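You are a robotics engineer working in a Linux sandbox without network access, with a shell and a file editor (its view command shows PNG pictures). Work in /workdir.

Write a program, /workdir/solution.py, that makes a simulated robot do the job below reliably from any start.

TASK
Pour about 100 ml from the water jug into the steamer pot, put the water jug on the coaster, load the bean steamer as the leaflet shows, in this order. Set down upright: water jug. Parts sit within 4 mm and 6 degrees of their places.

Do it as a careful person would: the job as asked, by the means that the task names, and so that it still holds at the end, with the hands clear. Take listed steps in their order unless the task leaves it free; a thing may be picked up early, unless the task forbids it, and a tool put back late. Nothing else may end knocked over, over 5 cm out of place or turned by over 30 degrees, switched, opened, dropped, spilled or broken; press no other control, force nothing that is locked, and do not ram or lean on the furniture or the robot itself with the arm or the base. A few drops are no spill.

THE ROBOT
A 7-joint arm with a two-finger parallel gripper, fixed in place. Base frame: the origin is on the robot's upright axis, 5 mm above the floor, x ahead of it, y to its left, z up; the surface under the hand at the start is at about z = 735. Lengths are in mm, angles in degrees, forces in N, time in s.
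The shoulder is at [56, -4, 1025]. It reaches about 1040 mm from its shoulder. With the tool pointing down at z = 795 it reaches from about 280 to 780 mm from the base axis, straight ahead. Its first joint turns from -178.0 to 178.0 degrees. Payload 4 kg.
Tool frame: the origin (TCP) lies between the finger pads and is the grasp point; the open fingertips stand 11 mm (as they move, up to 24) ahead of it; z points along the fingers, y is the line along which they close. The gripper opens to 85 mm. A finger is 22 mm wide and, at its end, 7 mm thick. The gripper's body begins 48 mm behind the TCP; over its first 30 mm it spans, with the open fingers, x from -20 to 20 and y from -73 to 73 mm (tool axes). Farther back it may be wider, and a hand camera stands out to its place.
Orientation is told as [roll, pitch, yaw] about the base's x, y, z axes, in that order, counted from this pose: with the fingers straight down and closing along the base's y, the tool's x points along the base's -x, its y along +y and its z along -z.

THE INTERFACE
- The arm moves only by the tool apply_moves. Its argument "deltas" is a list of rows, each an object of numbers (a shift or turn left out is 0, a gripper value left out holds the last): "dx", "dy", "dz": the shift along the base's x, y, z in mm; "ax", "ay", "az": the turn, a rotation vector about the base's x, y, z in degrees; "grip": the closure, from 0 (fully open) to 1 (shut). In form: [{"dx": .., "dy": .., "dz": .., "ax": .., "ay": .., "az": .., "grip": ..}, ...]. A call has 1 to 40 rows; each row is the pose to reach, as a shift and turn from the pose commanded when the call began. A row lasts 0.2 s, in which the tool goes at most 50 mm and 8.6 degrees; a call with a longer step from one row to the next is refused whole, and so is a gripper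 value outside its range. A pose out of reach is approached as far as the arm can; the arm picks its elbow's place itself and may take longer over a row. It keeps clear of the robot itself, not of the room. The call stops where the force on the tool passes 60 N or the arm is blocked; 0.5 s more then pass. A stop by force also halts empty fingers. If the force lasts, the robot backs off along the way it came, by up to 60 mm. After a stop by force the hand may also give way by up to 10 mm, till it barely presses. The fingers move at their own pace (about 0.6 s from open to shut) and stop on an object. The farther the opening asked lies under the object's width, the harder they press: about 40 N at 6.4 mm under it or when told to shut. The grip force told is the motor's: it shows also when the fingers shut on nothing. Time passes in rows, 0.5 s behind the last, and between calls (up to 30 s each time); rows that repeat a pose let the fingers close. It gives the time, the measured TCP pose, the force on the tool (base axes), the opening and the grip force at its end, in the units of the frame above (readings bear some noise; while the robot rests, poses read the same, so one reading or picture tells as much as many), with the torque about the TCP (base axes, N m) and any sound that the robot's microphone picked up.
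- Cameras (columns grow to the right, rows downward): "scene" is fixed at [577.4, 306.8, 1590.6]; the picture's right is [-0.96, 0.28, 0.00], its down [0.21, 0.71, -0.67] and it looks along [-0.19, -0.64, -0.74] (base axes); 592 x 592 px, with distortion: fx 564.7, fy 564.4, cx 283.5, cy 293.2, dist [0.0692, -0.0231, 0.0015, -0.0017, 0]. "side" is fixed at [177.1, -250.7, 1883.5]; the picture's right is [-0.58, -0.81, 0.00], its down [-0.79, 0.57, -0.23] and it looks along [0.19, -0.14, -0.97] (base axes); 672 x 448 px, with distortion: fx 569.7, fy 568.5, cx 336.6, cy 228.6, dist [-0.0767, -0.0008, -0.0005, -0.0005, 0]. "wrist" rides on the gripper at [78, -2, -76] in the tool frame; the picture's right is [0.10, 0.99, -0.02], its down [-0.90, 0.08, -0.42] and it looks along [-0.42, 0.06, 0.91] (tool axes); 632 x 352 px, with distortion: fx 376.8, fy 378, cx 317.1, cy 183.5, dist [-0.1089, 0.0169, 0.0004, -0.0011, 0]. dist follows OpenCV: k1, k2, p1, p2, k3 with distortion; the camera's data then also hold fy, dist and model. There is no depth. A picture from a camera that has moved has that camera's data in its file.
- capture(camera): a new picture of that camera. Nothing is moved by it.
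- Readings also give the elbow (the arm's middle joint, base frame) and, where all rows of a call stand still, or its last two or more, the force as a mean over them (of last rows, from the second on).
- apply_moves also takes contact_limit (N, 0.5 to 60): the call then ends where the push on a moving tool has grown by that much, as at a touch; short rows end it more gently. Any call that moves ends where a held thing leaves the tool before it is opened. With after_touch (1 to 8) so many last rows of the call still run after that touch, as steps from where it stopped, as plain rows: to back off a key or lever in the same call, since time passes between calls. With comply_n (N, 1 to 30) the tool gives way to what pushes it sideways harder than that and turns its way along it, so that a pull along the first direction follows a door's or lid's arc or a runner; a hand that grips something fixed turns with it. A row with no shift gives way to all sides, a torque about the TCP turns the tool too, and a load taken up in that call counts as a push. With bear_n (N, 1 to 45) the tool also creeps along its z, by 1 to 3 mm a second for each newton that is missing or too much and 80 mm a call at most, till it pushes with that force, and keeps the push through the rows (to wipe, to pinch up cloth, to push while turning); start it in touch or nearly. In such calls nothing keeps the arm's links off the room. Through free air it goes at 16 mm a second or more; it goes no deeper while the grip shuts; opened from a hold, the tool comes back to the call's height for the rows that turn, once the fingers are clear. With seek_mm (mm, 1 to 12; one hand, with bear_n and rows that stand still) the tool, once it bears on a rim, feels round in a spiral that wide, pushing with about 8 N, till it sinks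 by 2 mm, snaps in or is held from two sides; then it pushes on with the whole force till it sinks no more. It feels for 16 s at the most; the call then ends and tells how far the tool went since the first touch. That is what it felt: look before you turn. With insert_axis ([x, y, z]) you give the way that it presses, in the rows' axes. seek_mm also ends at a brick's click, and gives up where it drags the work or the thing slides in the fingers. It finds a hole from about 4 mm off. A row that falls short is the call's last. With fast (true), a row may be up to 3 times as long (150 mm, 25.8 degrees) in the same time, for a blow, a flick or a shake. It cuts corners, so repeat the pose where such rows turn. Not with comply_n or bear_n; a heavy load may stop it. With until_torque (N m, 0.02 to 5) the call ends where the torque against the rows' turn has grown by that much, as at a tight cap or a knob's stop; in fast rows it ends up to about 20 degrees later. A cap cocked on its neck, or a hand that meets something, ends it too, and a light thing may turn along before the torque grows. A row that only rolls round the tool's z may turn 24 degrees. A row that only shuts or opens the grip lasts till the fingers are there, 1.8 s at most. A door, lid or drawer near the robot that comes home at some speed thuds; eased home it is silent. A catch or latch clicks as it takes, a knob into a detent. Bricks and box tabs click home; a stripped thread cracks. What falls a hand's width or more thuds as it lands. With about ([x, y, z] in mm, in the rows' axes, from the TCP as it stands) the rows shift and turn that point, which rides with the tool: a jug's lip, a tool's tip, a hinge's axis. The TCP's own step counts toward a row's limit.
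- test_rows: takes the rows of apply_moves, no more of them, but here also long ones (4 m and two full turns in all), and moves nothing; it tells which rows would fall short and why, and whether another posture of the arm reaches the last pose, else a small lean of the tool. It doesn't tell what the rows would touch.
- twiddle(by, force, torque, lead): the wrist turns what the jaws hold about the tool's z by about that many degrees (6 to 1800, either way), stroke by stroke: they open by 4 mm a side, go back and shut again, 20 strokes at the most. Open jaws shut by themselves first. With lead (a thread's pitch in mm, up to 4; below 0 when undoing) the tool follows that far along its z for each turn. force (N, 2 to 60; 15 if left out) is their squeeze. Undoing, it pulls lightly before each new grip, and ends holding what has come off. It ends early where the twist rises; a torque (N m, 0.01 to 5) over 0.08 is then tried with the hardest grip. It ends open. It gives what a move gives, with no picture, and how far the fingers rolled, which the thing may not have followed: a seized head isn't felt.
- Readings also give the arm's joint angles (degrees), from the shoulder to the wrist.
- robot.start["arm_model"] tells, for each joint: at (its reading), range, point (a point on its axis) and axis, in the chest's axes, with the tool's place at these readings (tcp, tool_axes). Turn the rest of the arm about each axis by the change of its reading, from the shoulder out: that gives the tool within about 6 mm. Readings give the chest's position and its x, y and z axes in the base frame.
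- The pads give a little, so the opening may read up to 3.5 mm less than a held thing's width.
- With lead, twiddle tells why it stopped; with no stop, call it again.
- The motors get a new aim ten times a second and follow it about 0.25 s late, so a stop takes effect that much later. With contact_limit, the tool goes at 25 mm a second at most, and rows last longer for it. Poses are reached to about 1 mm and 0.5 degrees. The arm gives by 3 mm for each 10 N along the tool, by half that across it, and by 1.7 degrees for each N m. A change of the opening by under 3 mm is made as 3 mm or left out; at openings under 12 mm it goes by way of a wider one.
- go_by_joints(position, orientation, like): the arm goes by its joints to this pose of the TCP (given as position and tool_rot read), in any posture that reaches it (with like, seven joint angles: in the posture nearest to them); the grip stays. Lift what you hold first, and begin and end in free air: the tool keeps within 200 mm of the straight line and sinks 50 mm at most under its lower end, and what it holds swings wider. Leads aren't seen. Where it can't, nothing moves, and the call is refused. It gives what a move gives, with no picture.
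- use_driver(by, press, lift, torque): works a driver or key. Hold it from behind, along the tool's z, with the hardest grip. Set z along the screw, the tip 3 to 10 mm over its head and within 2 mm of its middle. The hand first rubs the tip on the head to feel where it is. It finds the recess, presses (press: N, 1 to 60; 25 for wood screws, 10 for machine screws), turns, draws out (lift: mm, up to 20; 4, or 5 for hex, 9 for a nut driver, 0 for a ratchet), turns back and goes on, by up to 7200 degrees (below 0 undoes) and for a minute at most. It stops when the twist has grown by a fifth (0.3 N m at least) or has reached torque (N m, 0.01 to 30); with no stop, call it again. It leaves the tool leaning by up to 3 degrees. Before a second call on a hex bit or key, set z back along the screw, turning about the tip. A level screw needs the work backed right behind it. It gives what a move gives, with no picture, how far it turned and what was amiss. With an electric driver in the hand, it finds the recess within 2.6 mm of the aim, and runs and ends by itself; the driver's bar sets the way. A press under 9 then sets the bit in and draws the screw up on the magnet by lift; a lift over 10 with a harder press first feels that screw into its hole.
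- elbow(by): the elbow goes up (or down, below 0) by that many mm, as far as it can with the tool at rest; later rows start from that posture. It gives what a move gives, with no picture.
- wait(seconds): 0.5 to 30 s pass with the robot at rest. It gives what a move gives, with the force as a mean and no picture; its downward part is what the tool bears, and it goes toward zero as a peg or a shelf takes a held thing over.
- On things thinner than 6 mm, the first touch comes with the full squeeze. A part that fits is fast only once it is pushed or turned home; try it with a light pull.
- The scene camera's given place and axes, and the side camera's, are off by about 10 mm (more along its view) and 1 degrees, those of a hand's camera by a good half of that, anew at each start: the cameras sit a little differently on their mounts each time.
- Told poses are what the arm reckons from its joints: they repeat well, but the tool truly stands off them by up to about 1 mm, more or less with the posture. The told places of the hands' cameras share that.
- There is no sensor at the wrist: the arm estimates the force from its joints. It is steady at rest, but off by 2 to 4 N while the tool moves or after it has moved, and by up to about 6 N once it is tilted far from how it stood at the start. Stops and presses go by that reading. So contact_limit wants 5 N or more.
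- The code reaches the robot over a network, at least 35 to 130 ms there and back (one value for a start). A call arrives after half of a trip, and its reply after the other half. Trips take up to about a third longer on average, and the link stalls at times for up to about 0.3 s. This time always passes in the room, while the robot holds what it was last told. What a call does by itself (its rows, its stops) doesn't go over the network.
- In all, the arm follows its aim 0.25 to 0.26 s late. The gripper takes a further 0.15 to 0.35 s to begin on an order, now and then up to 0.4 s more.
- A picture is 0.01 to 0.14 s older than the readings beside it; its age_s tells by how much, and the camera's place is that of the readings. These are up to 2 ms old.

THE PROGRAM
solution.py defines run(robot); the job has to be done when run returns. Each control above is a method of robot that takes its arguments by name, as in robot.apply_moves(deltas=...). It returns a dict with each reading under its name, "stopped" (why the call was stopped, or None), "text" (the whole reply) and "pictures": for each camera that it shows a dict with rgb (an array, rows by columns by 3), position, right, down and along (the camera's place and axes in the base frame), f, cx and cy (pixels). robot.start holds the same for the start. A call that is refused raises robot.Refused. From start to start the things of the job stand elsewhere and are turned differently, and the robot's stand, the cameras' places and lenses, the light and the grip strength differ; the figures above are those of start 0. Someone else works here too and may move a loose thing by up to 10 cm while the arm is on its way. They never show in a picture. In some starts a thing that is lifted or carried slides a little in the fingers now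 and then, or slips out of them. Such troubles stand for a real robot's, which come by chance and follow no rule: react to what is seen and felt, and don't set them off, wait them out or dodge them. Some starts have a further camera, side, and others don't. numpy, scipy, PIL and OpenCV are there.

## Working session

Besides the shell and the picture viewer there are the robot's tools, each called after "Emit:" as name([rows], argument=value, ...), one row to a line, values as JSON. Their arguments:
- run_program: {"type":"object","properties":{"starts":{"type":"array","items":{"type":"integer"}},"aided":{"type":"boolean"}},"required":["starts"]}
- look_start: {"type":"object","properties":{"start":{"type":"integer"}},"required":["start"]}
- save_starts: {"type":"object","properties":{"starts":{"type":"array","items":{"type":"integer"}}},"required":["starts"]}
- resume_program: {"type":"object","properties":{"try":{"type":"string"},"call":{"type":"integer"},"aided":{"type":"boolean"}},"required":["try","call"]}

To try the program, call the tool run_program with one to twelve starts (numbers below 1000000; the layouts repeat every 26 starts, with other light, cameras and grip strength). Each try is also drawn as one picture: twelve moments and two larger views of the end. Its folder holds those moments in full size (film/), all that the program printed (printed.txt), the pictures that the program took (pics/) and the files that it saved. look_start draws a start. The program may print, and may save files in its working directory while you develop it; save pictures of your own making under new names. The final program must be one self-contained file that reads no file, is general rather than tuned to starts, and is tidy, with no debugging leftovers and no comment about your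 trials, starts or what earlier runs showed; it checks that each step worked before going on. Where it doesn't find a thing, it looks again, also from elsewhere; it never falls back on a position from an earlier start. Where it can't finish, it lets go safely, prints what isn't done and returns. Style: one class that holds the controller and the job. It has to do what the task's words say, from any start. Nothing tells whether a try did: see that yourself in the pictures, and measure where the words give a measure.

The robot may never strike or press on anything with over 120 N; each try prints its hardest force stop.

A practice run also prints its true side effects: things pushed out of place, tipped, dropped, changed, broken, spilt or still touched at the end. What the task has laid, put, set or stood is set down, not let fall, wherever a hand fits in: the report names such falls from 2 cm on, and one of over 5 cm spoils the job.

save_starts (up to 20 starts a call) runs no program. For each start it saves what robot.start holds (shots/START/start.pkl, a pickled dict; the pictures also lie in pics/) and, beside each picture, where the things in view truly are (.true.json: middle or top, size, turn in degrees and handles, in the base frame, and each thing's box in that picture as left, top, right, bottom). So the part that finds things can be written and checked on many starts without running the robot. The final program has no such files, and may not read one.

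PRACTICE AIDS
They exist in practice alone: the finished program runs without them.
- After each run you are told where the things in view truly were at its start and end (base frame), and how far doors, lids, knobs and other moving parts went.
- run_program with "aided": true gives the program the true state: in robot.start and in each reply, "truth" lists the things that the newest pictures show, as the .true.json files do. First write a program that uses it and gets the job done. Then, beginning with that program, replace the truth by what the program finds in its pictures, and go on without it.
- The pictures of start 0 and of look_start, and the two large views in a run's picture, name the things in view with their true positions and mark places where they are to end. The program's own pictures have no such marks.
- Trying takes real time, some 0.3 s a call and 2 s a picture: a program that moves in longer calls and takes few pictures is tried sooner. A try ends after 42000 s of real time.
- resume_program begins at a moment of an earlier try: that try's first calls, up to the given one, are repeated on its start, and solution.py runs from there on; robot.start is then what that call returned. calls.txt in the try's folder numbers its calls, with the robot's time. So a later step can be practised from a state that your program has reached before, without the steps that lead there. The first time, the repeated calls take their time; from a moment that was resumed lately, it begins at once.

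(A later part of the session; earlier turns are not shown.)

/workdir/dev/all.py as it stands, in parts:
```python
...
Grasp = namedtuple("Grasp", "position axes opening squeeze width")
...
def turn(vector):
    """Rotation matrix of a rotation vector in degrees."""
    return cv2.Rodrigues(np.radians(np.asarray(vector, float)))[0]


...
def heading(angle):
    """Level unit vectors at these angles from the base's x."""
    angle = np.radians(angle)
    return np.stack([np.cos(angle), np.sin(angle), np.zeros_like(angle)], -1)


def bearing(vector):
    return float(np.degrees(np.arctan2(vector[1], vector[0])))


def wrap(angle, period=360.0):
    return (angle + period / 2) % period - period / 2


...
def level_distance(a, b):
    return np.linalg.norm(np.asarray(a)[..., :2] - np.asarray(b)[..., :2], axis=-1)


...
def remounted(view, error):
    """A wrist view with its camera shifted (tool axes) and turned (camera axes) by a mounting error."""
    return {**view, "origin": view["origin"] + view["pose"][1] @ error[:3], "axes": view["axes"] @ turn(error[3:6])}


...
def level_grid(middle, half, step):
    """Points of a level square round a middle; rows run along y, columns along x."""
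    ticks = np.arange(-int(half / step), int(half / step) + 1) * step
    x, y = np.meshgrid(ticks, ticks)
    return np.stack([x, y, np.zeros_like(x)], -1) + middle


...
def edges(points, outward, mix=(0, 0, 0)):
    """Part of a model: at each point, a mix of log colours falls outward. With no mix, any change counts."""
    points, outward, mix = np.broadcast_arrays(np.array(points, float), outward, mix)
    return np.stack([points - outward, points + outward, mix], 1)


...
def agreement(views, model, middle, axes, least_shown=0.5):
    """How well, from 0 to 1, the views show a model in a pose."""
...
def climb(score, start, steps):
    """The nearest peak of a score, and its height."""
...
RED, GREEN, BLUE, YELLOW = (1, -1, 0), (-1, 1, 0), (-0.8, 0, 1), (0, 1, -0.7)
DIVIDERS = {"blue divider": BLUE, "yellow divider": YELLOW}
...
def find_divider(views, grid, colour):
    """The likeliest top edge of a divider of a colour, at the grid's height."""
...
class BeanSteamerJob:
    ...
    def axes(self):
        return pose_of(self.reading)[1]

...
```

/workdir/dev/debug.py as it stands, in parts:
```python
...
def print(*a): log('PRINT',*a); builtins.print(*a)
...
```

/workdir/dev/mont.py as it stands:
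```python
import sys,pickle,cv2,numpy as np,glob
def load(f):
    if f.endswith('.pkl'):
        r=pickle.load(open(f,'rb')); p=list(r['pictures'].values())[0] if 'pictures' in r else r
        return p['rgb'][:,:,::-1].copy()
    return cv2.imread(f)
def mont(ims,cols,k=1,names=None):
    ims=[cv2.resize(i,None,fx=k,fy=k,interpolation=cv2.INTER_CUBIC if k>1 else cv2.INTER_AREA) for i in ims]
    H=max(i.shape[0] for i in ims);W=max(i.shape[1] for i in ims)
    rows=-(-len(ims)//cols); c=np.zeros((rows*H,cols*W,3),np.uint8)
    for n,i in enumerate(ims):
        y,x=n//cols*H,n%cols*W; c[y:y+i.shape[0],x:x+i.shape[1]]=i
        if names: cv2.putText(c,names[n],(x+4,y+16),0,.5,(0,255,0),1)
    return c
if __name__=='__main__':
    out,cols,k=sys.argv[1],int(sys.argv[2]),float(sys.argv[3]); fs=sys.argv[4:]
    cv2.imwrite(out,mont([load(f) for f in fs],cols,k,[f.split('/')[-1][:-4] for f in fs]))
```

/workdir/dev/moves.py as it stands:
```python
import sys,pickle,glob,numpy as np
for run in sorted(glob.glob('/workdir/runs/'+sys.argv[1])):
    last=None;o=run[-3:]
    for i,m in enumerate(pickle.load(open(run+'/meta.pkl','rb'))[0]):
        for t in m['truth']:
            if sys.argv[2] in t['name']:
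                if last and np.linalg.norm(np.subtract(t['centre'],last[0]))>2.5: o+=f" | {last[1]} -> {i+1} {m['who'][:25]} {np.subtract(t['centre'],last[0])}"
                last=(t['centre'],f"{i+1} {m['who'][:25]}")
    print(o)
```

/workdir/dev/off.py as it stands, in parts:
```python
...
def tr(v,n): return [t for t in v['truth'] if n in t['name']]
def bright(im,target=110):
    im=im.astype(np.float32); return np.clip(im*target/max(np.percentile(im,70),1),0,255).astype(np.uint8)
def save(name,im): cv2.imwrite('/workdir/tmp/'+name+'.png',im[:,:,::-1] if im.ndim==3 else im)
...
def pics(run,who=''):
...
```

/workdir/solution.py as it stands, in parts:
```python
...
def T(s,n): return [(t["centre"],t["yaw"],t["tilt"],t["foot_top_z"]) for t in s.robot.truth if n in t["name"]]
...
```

View /workdir/tmp/a.png

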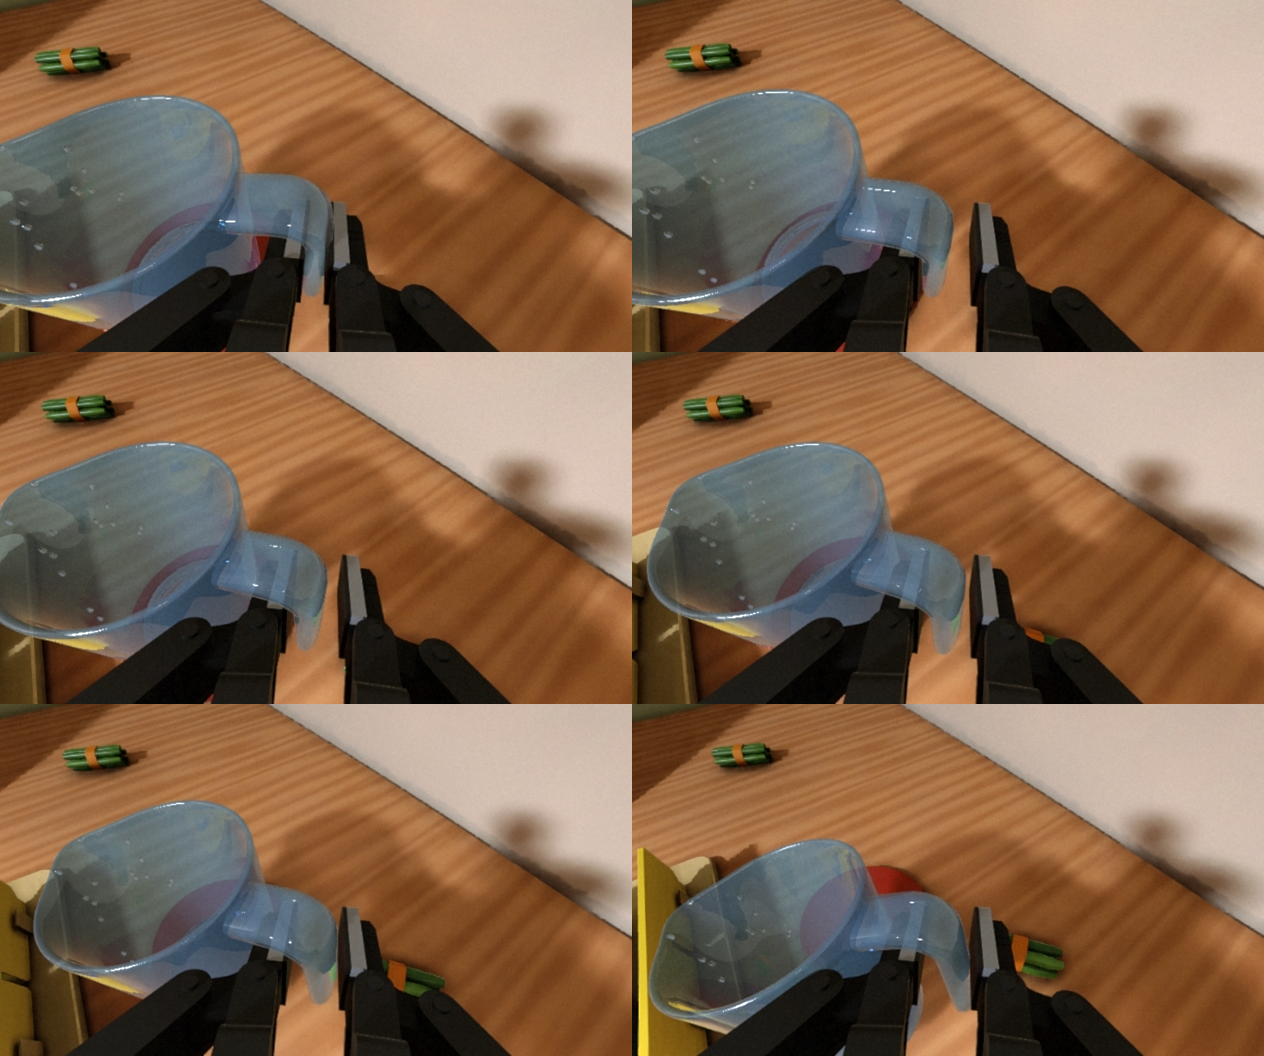

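```bash
cd /workdir && dev/lg 012_start27 'INHAND|lower |press |jug_in|water_' 100 | tr '\n' ';'; echo; echo; dev/lg 012_start31 '.' 200 | sed -n '/===== 9/,/===== 10/p' | grep -E 'lay_bundle|INHAND|take |PRINT|lower' | sed -E 's/q \[.*\] ?//' | head -24; echo; dev/lg 012_start34 'inspect_div' | head -12; for r in 35 31 32; do python3 dev/moves.py "012*$r" pot; done
```

```text
 = inspect_jug water_level (38.75, 0.20) ; = inspect_jug water_volume 120.30 ; = lower 0.20 ; = INHAND jug [-0.9 -0.2 0.3] tilt 0; = jug_in_hand <[575.8 246.3 874.2] -115.0 q0.27> ; = INHAND jug [-0.4 -0.3 0.5] tilt 1; = INHAND jug [-0.4 -0.2 0.7] tilt 1; = INHAND SLID jug [-6.1 -0.1 0.1] tilt 4; = jug_in_hand <[611.5 20.7 837.3] -128.3 q0.23> ; = jug_in_hand <[574.8 246.2 868.4] -113.1 q0.27> ; = pour water_volume 17.06 ; = INHAND SLID jug [-6. 0.1 -0.4] tilt 4; = jug_in_hand <[ 634.8 -167.5 869.1] -154.2 q0.25> ; = lower -2.29 ; = INHAND SLID basket [-0.5 0.4 5.1] tilt 1; = INHAND SLID basket [0.1 0.1 6. ] tilt 0; = lower 0.10 ; = INHAND blue divider [ 0.1 -1. 0. ] tilt 0; = INHAND blue divider [-0.8 -2.5 -0.1] tilt 0; = lower -0.10 ; = lower -0.91 ; = press -0.91 ; = lower -1.01 ; = press -1.01 ; = INHAND yellow divider [0. 0. 0.] tilt 0; = INHAND yellow divider [-0.2 -0.3 0.2] tilt 0; = lower -0.10 ; = lower -1.01 ; = press -1.01 ; = lower -1.11 ; = press -1.11 ; = INHAND first bundle [ 0.1 1.2 -0.1] tilt 11; = INHAND second bundle [-0.4 0.9 -0. ] tilt 12; = INHAND third bundle [-0.2 1.9 -0.7] tilt 12; = INHAND third bundle [-0.8 -0.5 0.2] tilt 6; = lower -0.15 ; = INHAND fourth bundle [-0.2 -0.6 -0.1] tilt 12; = INHAND SLID lid [-0.4 -1.1 3.8] tilt 0; = lower 4.90 ;

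 = take third bundle None <[ 343.9 -797. 744.9] 146.2 q0.62>err [0.9 1. 0.9] 0.2 tilt 0
#348 load_bundle/shift_bundle/set_down/lower/glide t 615.7 [528.7, -293.7, 760.8] [-0.1, 30.0, -174.8] F [-1.3, 1.0, 1.8] w 24.0 10.1 STOP touch r16
 = lower 1.33 
 = take third bundle None <[ 538.6 -293.6 743.7] 5.6 q0.59>err [ 0.6 0.4 -0.3] 0.6 tilt 0
#366 load_bundle/lay_bundle/travel/glide t 644.7 [538.5, -292.5, 947.6] [0.3, 0.2, -174.5] F [-0.4, -0.2, -1.3] w 24.0 9.5 
#367 load_bundle/lay_bundle/travel/sweep t 646.7 [417.0, -435.3, 947.5] [-12.1, 0.1, -155.8] F [3.6, -1.0, -1.2] w 24.0 9.1 
#368 load_bundle/lay_bundle/travel/glide t 648.2 [416.6, -435.0, 893.5] [-12.0, 0.0, -155.8] F [0.8, 0.5, 0.7] w 24.0 8.9 
#369 PIC66 load_bundle/lay_bundle/snap
 = INHAND third bundle [-0.1 0. -0.2] tilt 12
#370 load_bundle/lay_bundle/glide t 651.8 [413.9, -429.8, 863.7] [-11.8, -0.1, -155.8] F [1.7, 0.6, 0.1] w 24.0 9.0 STOP touch r14
#371 load_bundle/lay_bundle/glide t 653.6 [417.0, -434.6, 894.0] [-11.8, -0.1, -155.8] F [0.1, 0.7, -0.5] w 24.0 9.0 
PRINT Trying to lay in the third bundle: the third bundle doesn't go down into its quarter.
#376 let_go/set_down/lower/glide t 667.6 [539.2, -294.8, 760.8] [0.2, 0.3, -174.5] F [0.5, -0.7, 0.3] w 24.0 9.2 STOP touch r18
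 = lower -1.20 
 = take third bundle None <[ 538.8 -293.8 743. ] 6.0 q0.58>err [-0.2 0.2 -1. ] 0.0 tilt 0
#395 load_bundle/lay_bundle/travel/glide t 699.0 [538.5, -293.6, 947.1] [0.1, 0.0, -174.3] F [0.9, 0.8, -2.0] w 24.0 9.6 
#396 load_bundle/lay_bundle/travel/sweep t 700.9 [417.9, -434.8, 947.2] [-12.4, 0.0, -155.9] F [2.2, -0.4, -0.7] w 24.0 10.3 
#397 load_bundle/lay_bundle/travel/glide t 702.5 [417.6, -434.2, 893.8] [-11.7, 0.0, -155.8] F [-0.1, 0.8, -0.3] w 24.0 10.0 
#398 PIC69 load_bundle/lay_bundle/snap
 = INHAND third bundle [-1.2 -0.1 -0.1] tilt 12
#399 load_bundle/lay_bundle/glide t 708.7 [412.1, -421.9, 825.7] [-11.6, 0.0, -155.9] F [0.4, 0.1, 1.0] w 24.0 9.9 STOP touch r27
#400 load_bundle/lay_bundle/release/set_opening t 709.8 [411.9, -422.1, 826.6] [-11.6, 0.0, -155.9] F [0.0, -0.4, 2.6] w 28.8 0.0 
#401 load_bundle/lay_bundle/release/glide t 712.2 [417.0, -432.4, 884.6] [-11.6, 0.0, -155.9] F [2.3, 1.7, -1.6] w 29.1 0.0 

#60 find_things/locate/inspect_divider/look/picture_from/travel/sweep t 107.4 [493.5, 727.9, 945.7] [0.1, 28.6, -121.1] F [0.1, -0.7, 0.3] w 85.1 0.1 q [58, 66, -5, 19, 6, 65, -1] 
#61 find_things/locate/inspect_divider/look/picture_from/travel/glide t 108.8 [493.9, 728.4, 900.7] [-0.4, 28.9, -120.8] F [0.6, -1.5, 1.3] w 85.1 0.0 q [57, 66, -6, 28, 5, 56, -1] 
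#62 PIC16 find_things/locate/inspect_divider/look/picture_from/snap
 = inspect_divider settle <[510.1 932.9 778.8] 173.2 q0.34> moved [2.1 1.8 0. ] 0.7
 = inspect_divider blue divider (None, view) 
#66 find_things/locate/inspect_divider/look/picture_from/travel/sweep t 123.2 [493.8, 728.1, 945.0] [0.4, 28.9, -121.1] F [0.8, -1.4, 0.8] w 85.1 0.1 q [58, 66, -6, 20, 7, 64, -2] 
#67 find_things/locate/inspect_divider/look/picture_from/travel/glide t 124.6 [493.8, 728.4, 900.9] [0.0, 28.6, -120.7] F [0.0, -0.4, 0.6] w 85.1 0.0 q [57, 66, -6, 27, 7, 57, -1] 
#68 PIC18 find_things/locate/inspect_divider/look/picture_from/snap
 = inspect_divider settle <[714.5 613. 778.8] 176.8 q0.17> moved [-5.8 -2.7 0. ] -0.7
 = inspect_divider blue divider (None, view) 
#105 find_things/locate/inspect_divider/look/picture_from/travel/sweep t 184.2 [-37.9, -354.6, 946.3] [0.1, 23.0, 172.7] F [-0.1, -1.7, 0.3] w 85.1 0.1 q [-81, 29, 60, 107, -42, 80, 150] 
#106 find_things/locate/inspect_divider/look/picture_from/travel/raise_elbow t 186.1 [-38.2, -354.9, 946.8] [0.2, 23.0, 172.8] F [0.6, -2.6, 0.1] w 85.1 0.1 q [-99, 22, 31, 106, -32, 71, 138] 
t35 | 59 load_bundle/lay_bundle/sn -> 60 load_bundle/locate/inspec [3. 2. 0.]
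t31
t32
```

```bash
cd /workdir && cat > tmp/t.py <<'E'
exec(open('/workdir/dev/off.py').read())
for r in (35,31,32,30,26,27):
    V=pics(f'012*{r}');last={}
    print('--',r)
    for v in V[14:]:
        for n in ('pot','basket'):
            t=tr(v,n)
            if t:
                c=np.array(t[0]['centre'])
                if n in last and 1.1<np.linalg.norm(c-last[n])<20: print(v['name'],n,c-last[n],end=' | ')
                last[n]=c
    print()
V=pics('012*34');m=pickle.load(open('/workdir/runs/012_start34/meta.pkl','rb'))[0][15]
O=[remounted(v,m['mount']) for v in V[:5]]
g=level_grid(np.array([600,50,m['table']+48]),660,2.0)
for c in (BLUE,YELLOW):
    print(find_divider(O,g,c),find_divider(O,level_grid(np.array([600,-120,m['table']+48]),200,2.0),c))
ims=[v['rgb'] for v in O+[V[15]]]
save('a',np.vstack([np.hstack(ims[i:i+2]) for i in range(0,6,2)]))
E
python3 tmp/t.py; grep -c "lay_bundle/release/set_op" runs/012*/log.txt
```

```text
-- 35
45 stack_basket basket [  2.   0. -12.] | 46 stack_basket basket [ -1.   1. -18.] | 51 insert_divider basket [ 1. -1.  0.] | 60 load_bundle pot [3. 2. 0.] | 60 load_bundle basket [2. 2. 0.] | 64 load_bundle pot [-1.  1.  0.] | 64 load_bundle basket [-2.  1.  0.] | 68 load_bundle pot [ 1. -1.  0.] | 68 load_bundle basket [ 3. -3.  0.] | 77 load_bundle basket [-2. -1.  0.] | 82 close_lid basket [ 1. -1.  0.] | 
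-- 31
39 stack_basket basket [  2.   1. -12.] | 40 stack_basket pot [1. 1. 0.] | 40 stack_basket basket [ -2.  -3. -17.] | 54 load_bundle basket [2. 2. 0.] | 61 load_bundle pot [0. 2. 0.] | 61 load_bundle basket [-2.  3.  0.] | 70 load_bundle pot [ 1. -2.  0.] | 70 load_bundle basket [ 1. -4.  0.] | 74 load_bundle pot [-1. -1.  0.] | 74 load_bundle basket [-2. -1.  0.] | 82 close_lid pot [2. 0. 0.] | 82 close_lid basket [3. 0. 0.] | 
-- 32
44 stack_basket basket [  1.  -2. -11.] | 45 stack_basket basket [ -1.   1. -19.] | 50 insert_divider basket [2. 0. 0.] | 57 load_bundle pot [2. 1. 0.] | 57 load_bundle basket [2. 1. 0.] | 61 load_bundle basket [-1.  1.  0.] | 67 load_bundle pot [ 1. -1.  0.] | 67 load_bundle basket [ 2. -2.  0.] | 71 load_bundle basket [-2. -1.  0.] | 
-- 30
42 stack_basket basket [  0.  -1. -12.] | 43 stack_basket basket [  1.   1. -18.] | 48 insert_divider basket [ 2. -1.  0.] | 55 load_bundle pot [2. 0. 0.] | 62 load_bundle basket [-1.  1.  0.] | 66 load_bundle basket [ 1. -1.  0.] | 70 load_bundle basket [-3. -2.  0.] | 
-- 26
43 stack_basket basket [  0.  -1. -10.] | 44 stack_basket basket [ -1.   0. -18.] | 56 load_bundle basket [3. 0. 0.] | 63 load_bundle pot [0. 2. 0.] | 63 load_bundle basket [0. 2. 0.] | 67 load_bundle basket [-1. -2.  0.] | 71 load_bundle pot [-2.  0.  0.] | 71 load_bundle basket [-2. -1.  0.] | 76 close_lid basket [ 1. -1.  0.] | 
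-- 27
41 stack_basket basket [ 1.  1. -8.] | 42 stack_basket basket [ -1.  -2. -17.] | 54 load_bundle basket [-1. -1.  0.] | 58 load_bundle basket [ 2. -1.  0.] | 62 load_bundle basket [-2.  1.  0.] | 71 load_bundle basket [2. 1. 0.] | 
Sighting(middle=array([ 614.97, -106.98,  778.83]), yaw=np.float64(170.0), quality=0.46934714913368225) Sighting(middle=array([796.69, -62.52, 778.83]), yaw=np.float64(87.5), quality=0.6905801296234131)
Sighting(middle=array([ 601.65, -159.47,  778.83]), yaw=np.float64(170.0), quality=0.3189634084701538) Sighting(middle=array([ 601.28, -158.81,  778.83]), yaw=np.float64(170.0), quality=0.3288562297821045)
runs/012_start15/log.txt:5
runs/012_start26/log.txt:5
runs/012_start27/log.txt:5
runs/012_start28/log.txt:0
runs/012_start30/log.txt:5
runs/012_start31/log.txt:6
runs/012_start32/log.txt:4
runs/012_start34/log.txt:0
runs/012_start35/log.txt:5
runs/012_start36/log.txt:4
```

View /workdir/tmp/a.png

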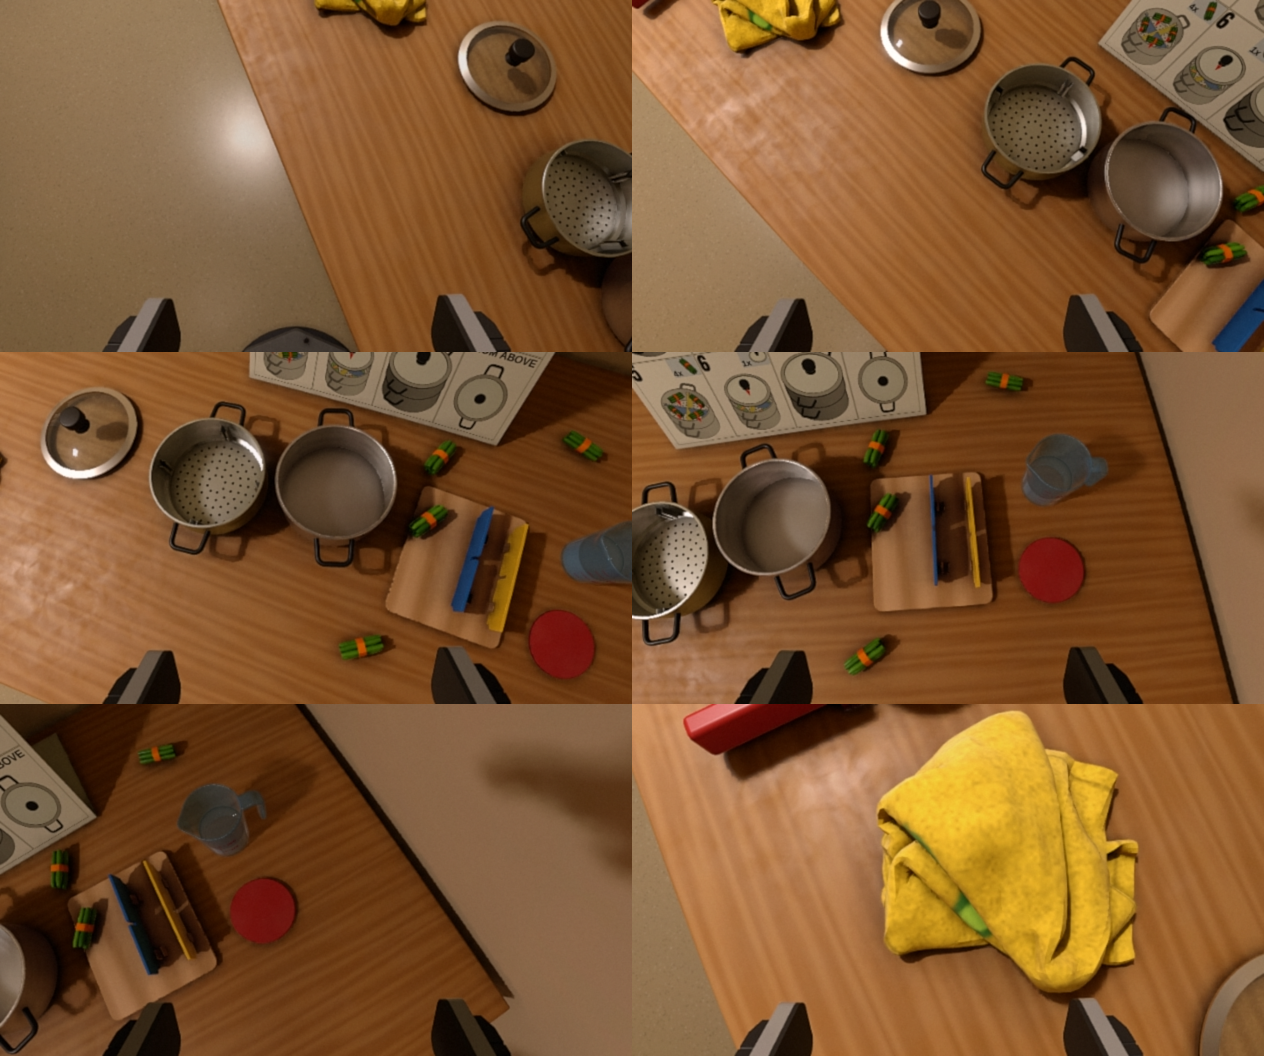

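```bash
cd /workdir && cat > dev/beans.py <<'E'
exec(open('/workdir/dev/off.py').read())
for run in sorted(glob.glob('/workdir/runs/'+sys.argv[1])):
    M=pickle.load(open(run+'/meta.pkl','rb'))[0];out=[]
    for a,b in zip(M,M[1:]):
        if 'lay_bundle' in a['who'] and 'lay_bundle' not in b['who'] and tr(a,'basket') and tr(b,'basket'):
            A,B=tr(a,'basket')[0],tr(b,'basket')[0];c=np.array(B['centre'])
            o=B['yaw']+45+90*np.floor((bearing(a['pose'][0]-c)-B['yaw'])/90);F=np.array([heading(o),heading(o+90)])
            t=min(tr(b,'bundle'),key=lambda t:level_distance(t['centre'],c+49.5*F[0]))
            d=F@(c-A['centre']);e=F@(t['centre']-c)-[49.5,0]
            out.append(f"push {d[0]:.0f},{d[1]:.0f} err {e[0]:.1f},{e[1]:.1f} {wrap(t['yaw']-o-90,180):.0f}deg"+(f" tilt{t['tilt']}" if t['tilt'] else ''))
    print(run.split('/')[-1],' | '.join(out))
E
python3 dev/beans.py '012*'
```

```text
012_start15 push 0,1 err 1.2,0.0 0deg | push -1,-1 err 2.1,0.5 1deg | push -2,-0 err 2.1,0.5 0deg | push 2,-1 err -1.4,-0.3 0deg | push -2,-0 err 1.8,-0.4 -1deg
012_start26 push -3,1 err 3.2,-2.0 0deg | push 0,0 err -0.3,0.8 0deg | push -2,0 err 1.5,-0.6 0deg tilt180 | push -2,1 err 0.5,-0.4 0deg | push -2,-1 err 1.7,-0.5 -1deg
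012_start27 push -1,0 err -0.1,0.0 0deg | push -2,-0 err 1.5,1.2 0deg | push -2,-0 err 2.1,0.4 1deg | push -1,1 err -0.9,-0.5 1deg | push -2,1 err 2.1,-0.5 0deg
012_start28 
012_start30 push -1,0 err 2.4,-0.8 0deg | push -0,-1 err 0.6,0.0 0deg | push -1,-0 err 1.5,-0.4 -1deg | push -1,-0 err 1.5,-0.4 0deg | push -4,-0 err 1.9,0.5 1deg
012_start31 push -3,-1 err 3.3,0.6 0deg | push 0,1 err -0.3,-0.0 0deg | push -4,-1 err 2.0,0.1 0deg | push -0,-1 err -50.4,49.7 -90deg | push -4,1 err 2.0,0.1 0deg | push -2,-0 err 2.5,-0.3 1deg | push 0,0 err 0.8,-1.8 0deg
012_start32 push -2,-0 err 1.1,0.4 0deg | push -1,-1 err 1.4,1.3 0deg | push -3,-1 err 1.1,0.4 0deg | push -2,-0 err 0.8,-0.6 1deg
012_start34 
012_start35 push -3,-0 err 1.4,-0.5 0deg tilt120 | push -2,-1 err 2.1,-1.2 0deg | push -4,-0 err 2.8,0.9 0deg | push 0,0 err -0.7,0.1 -1deg | push -2,1 err 0.0,-0.6 0deg
012_start36 push -1,-0 err 0.7,-0.6 0deg | push -1,1 err 0.5,0.8 -1deg tilt180 | push -1,-0 err -0.1,-0.0 2deg | push -3,-0 err 1.3,0.2 1deg
```

```bash
cd /workdir && cat > tmp/t.py <<'E'
exec(open('/workdir/dev/off.py').read())
ims=[]
for r in (27,30,35,26,15,31,32,36):
    V=pics(f'012*{r}','^insert_divider/snap')
    for k,v in enumerate(V[:4]):
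        name=list(DIVIDERS)[k//2];held=Grasp(*v['held']);d=v['things'][name];p,R=v['pose']
        m=held.axes.T@(d.middle-held.position)*[1,0,1];A=held.axes.T@turn([0,0,bearing(held.axes[:,0])])
        col=DIVIDERS[name]
        side=np.vstack([edges([(x,s*2,0) for x in np.arange(32,70,1.)],(0,s*.5,0),col) for s in(1,-1)])
        end=edges([(77,y,0) for y in np.linspace(-1.2,1.2,9)],(.6,0,0),col)
        def sc(x): return agreement([v],side,p+R@(m+[0,x[0],x[1]]),R@turn([0,0,x[2]])@A)
        x,q=max((climb(sc,[y,0,0],[.5,2,.5]) for y in(-1,0,1)),key=lambda a:a[1])
        xs=np.arange(-12,12,.1);e=[agreement([v],end,p+R@(m+[dx,x[0],0]),R@turn([0,0,x[2]])@A) for dx in xs]
        print(r,name[:4],'cam',R.T@(v['origin']-p) if k==0 else '','side y,z,a',x,round(q,2),'end',round(xs[np.argmax(e)],1),round(max(e),2))
        if r in(27,35): ims.append(bright(v['rgb'])[:,170:470])
save('a',np.vstack([np.hstack(ims[i:i+4]) for i in range(0,8,4)]))
E
python3 tmp/t.py
```

```text
27 blue cam [ 85.26   6.22 -84.6 ] side y,z,a [ 1.09 -8.19 -0.58] 0.79 end 0.7 0.69
27 blue cam  side y,z,a [-1.24 25.17 -0.36] 0.56 end 10.4 0.47
27 yell cam  side y,z,a [  0.9  -11.21   0.17] 0.52 end 1.2 0.44
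27 yell cam  side y,z,a [  0.45 -11.59   0.25] 0.66 end 6.5 0.58
30 blue cam [ 71.98  -2.7  -72.91] side y,z,a [  0.52 -10.24  -0.48] 0.8 end -0.1 0.77
30 blue cam  side y,z,a [-0.09 -8.56 -0.12] 0.81 end 3.2 0.78
30 yell cam  side y,z,a [  0.4  -11.52  -0.39] 0.77 end 3.0 0.6
30 yell cam  side y,z,a [ -1.16 -12.68   0.84] 0.79 end 3.4 0.72
35 blue cam [ 76.08   4.13 -71.34] side y,z,a [ 1.02 -8.64 -0.35] 0.82 end 0.2 0.76
35 blue cam  side y,z,a [-0.46 13.37 -0.03] 0.67 end 9.3 0.68
35 yell cam  side y,z,a [0.16 0.18 0.62] 0.76 end 3.8 0.66
35 yell cam  side y,z,a [  0.47 -10.57   0.38] 0.8 end 4.0 0.74
26 blue cam [ 85.16  -6.6  -79.85] side y,z,a [ 0.46 -4.58 -0.24] 0.73 end 0.7 0.73
26 blue cam  side y,z,a [ 1.28 17.77  0.09] 0.64 end 0.7 0.47
26 yell cam  side y,z,a [ -0.64 -10.18  -0.46] 0.61 end 5.7 0.53
26 yell cam  side y,z,a [ -0.93 -10.66  -0.25] 0.64 end 5.5 0.67
15 blue cam [ 87.57  -1.43 -74.27] side y,z,a [ 1.69 -9.59 -1.52] 0.8 end 0.9 0.7
15 blue cam  side y,z,a [ 0.15 -3.56 -0.08] 0.78 end 7.0 0.78
15 yell cam  side y,z,a [-0.66 -6.95  0.93] 0.67 end 1.8 0.49
15 yell cam  side y,z,a [-0.27 -7.09  0.67] 0.76 end 7.5 0.64
31 blue cam [ 77.25  -1.25 -77.01] side y,z,a [ 0.36 -8.96 -0.36] 0.8 end -0.4 0.74
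31 blue cam  side y,z,a [ 0.59 16.23 -0.19] 0.61 end 10.5 0.76
31 yell cam  side y,z,a [-0.02 -8.18  0.01] 0.71 end 4.4 0.56
31 yell cam  side y,z,a [ -0.56 -14.05   0.08] 0.8 end 5.1 0.68
32 blue cam [ 66.88   0.11 -68.53] side y,z,a [  0.38 -10.89  -0.33] 0.82 end 0.1 0.8
32 blue cam  side y,z,a [ 0.18 -0.87  0.06] 0.81 end 2.3 0.76
32 yell cam  side y,z,a [0.41 5.15 0.04] 0.66 end 0.4 0.6
32 yell cam  side y,z,a [ 0.16 -2.93 -0.11] 0.77 end 2.4 0.7
36 blue cam [ 79.23  -2.67 -75.83] side y,z,a [ 0.26 -9.94 -0.71] 0.82 end 0.6 0.75
36 blue cam  side y,z,a [ 0.23 -5.06 -0.26] 0.82 end 5.2 0.79
36 yell cam  side y,z,a [-1.   -8.97  0.53] 0.72 end 0.8 0.54
36 yell cam  side y,z,a [ -1.21 -11.19   0.61] 0.78 end 5.0 0.68
```

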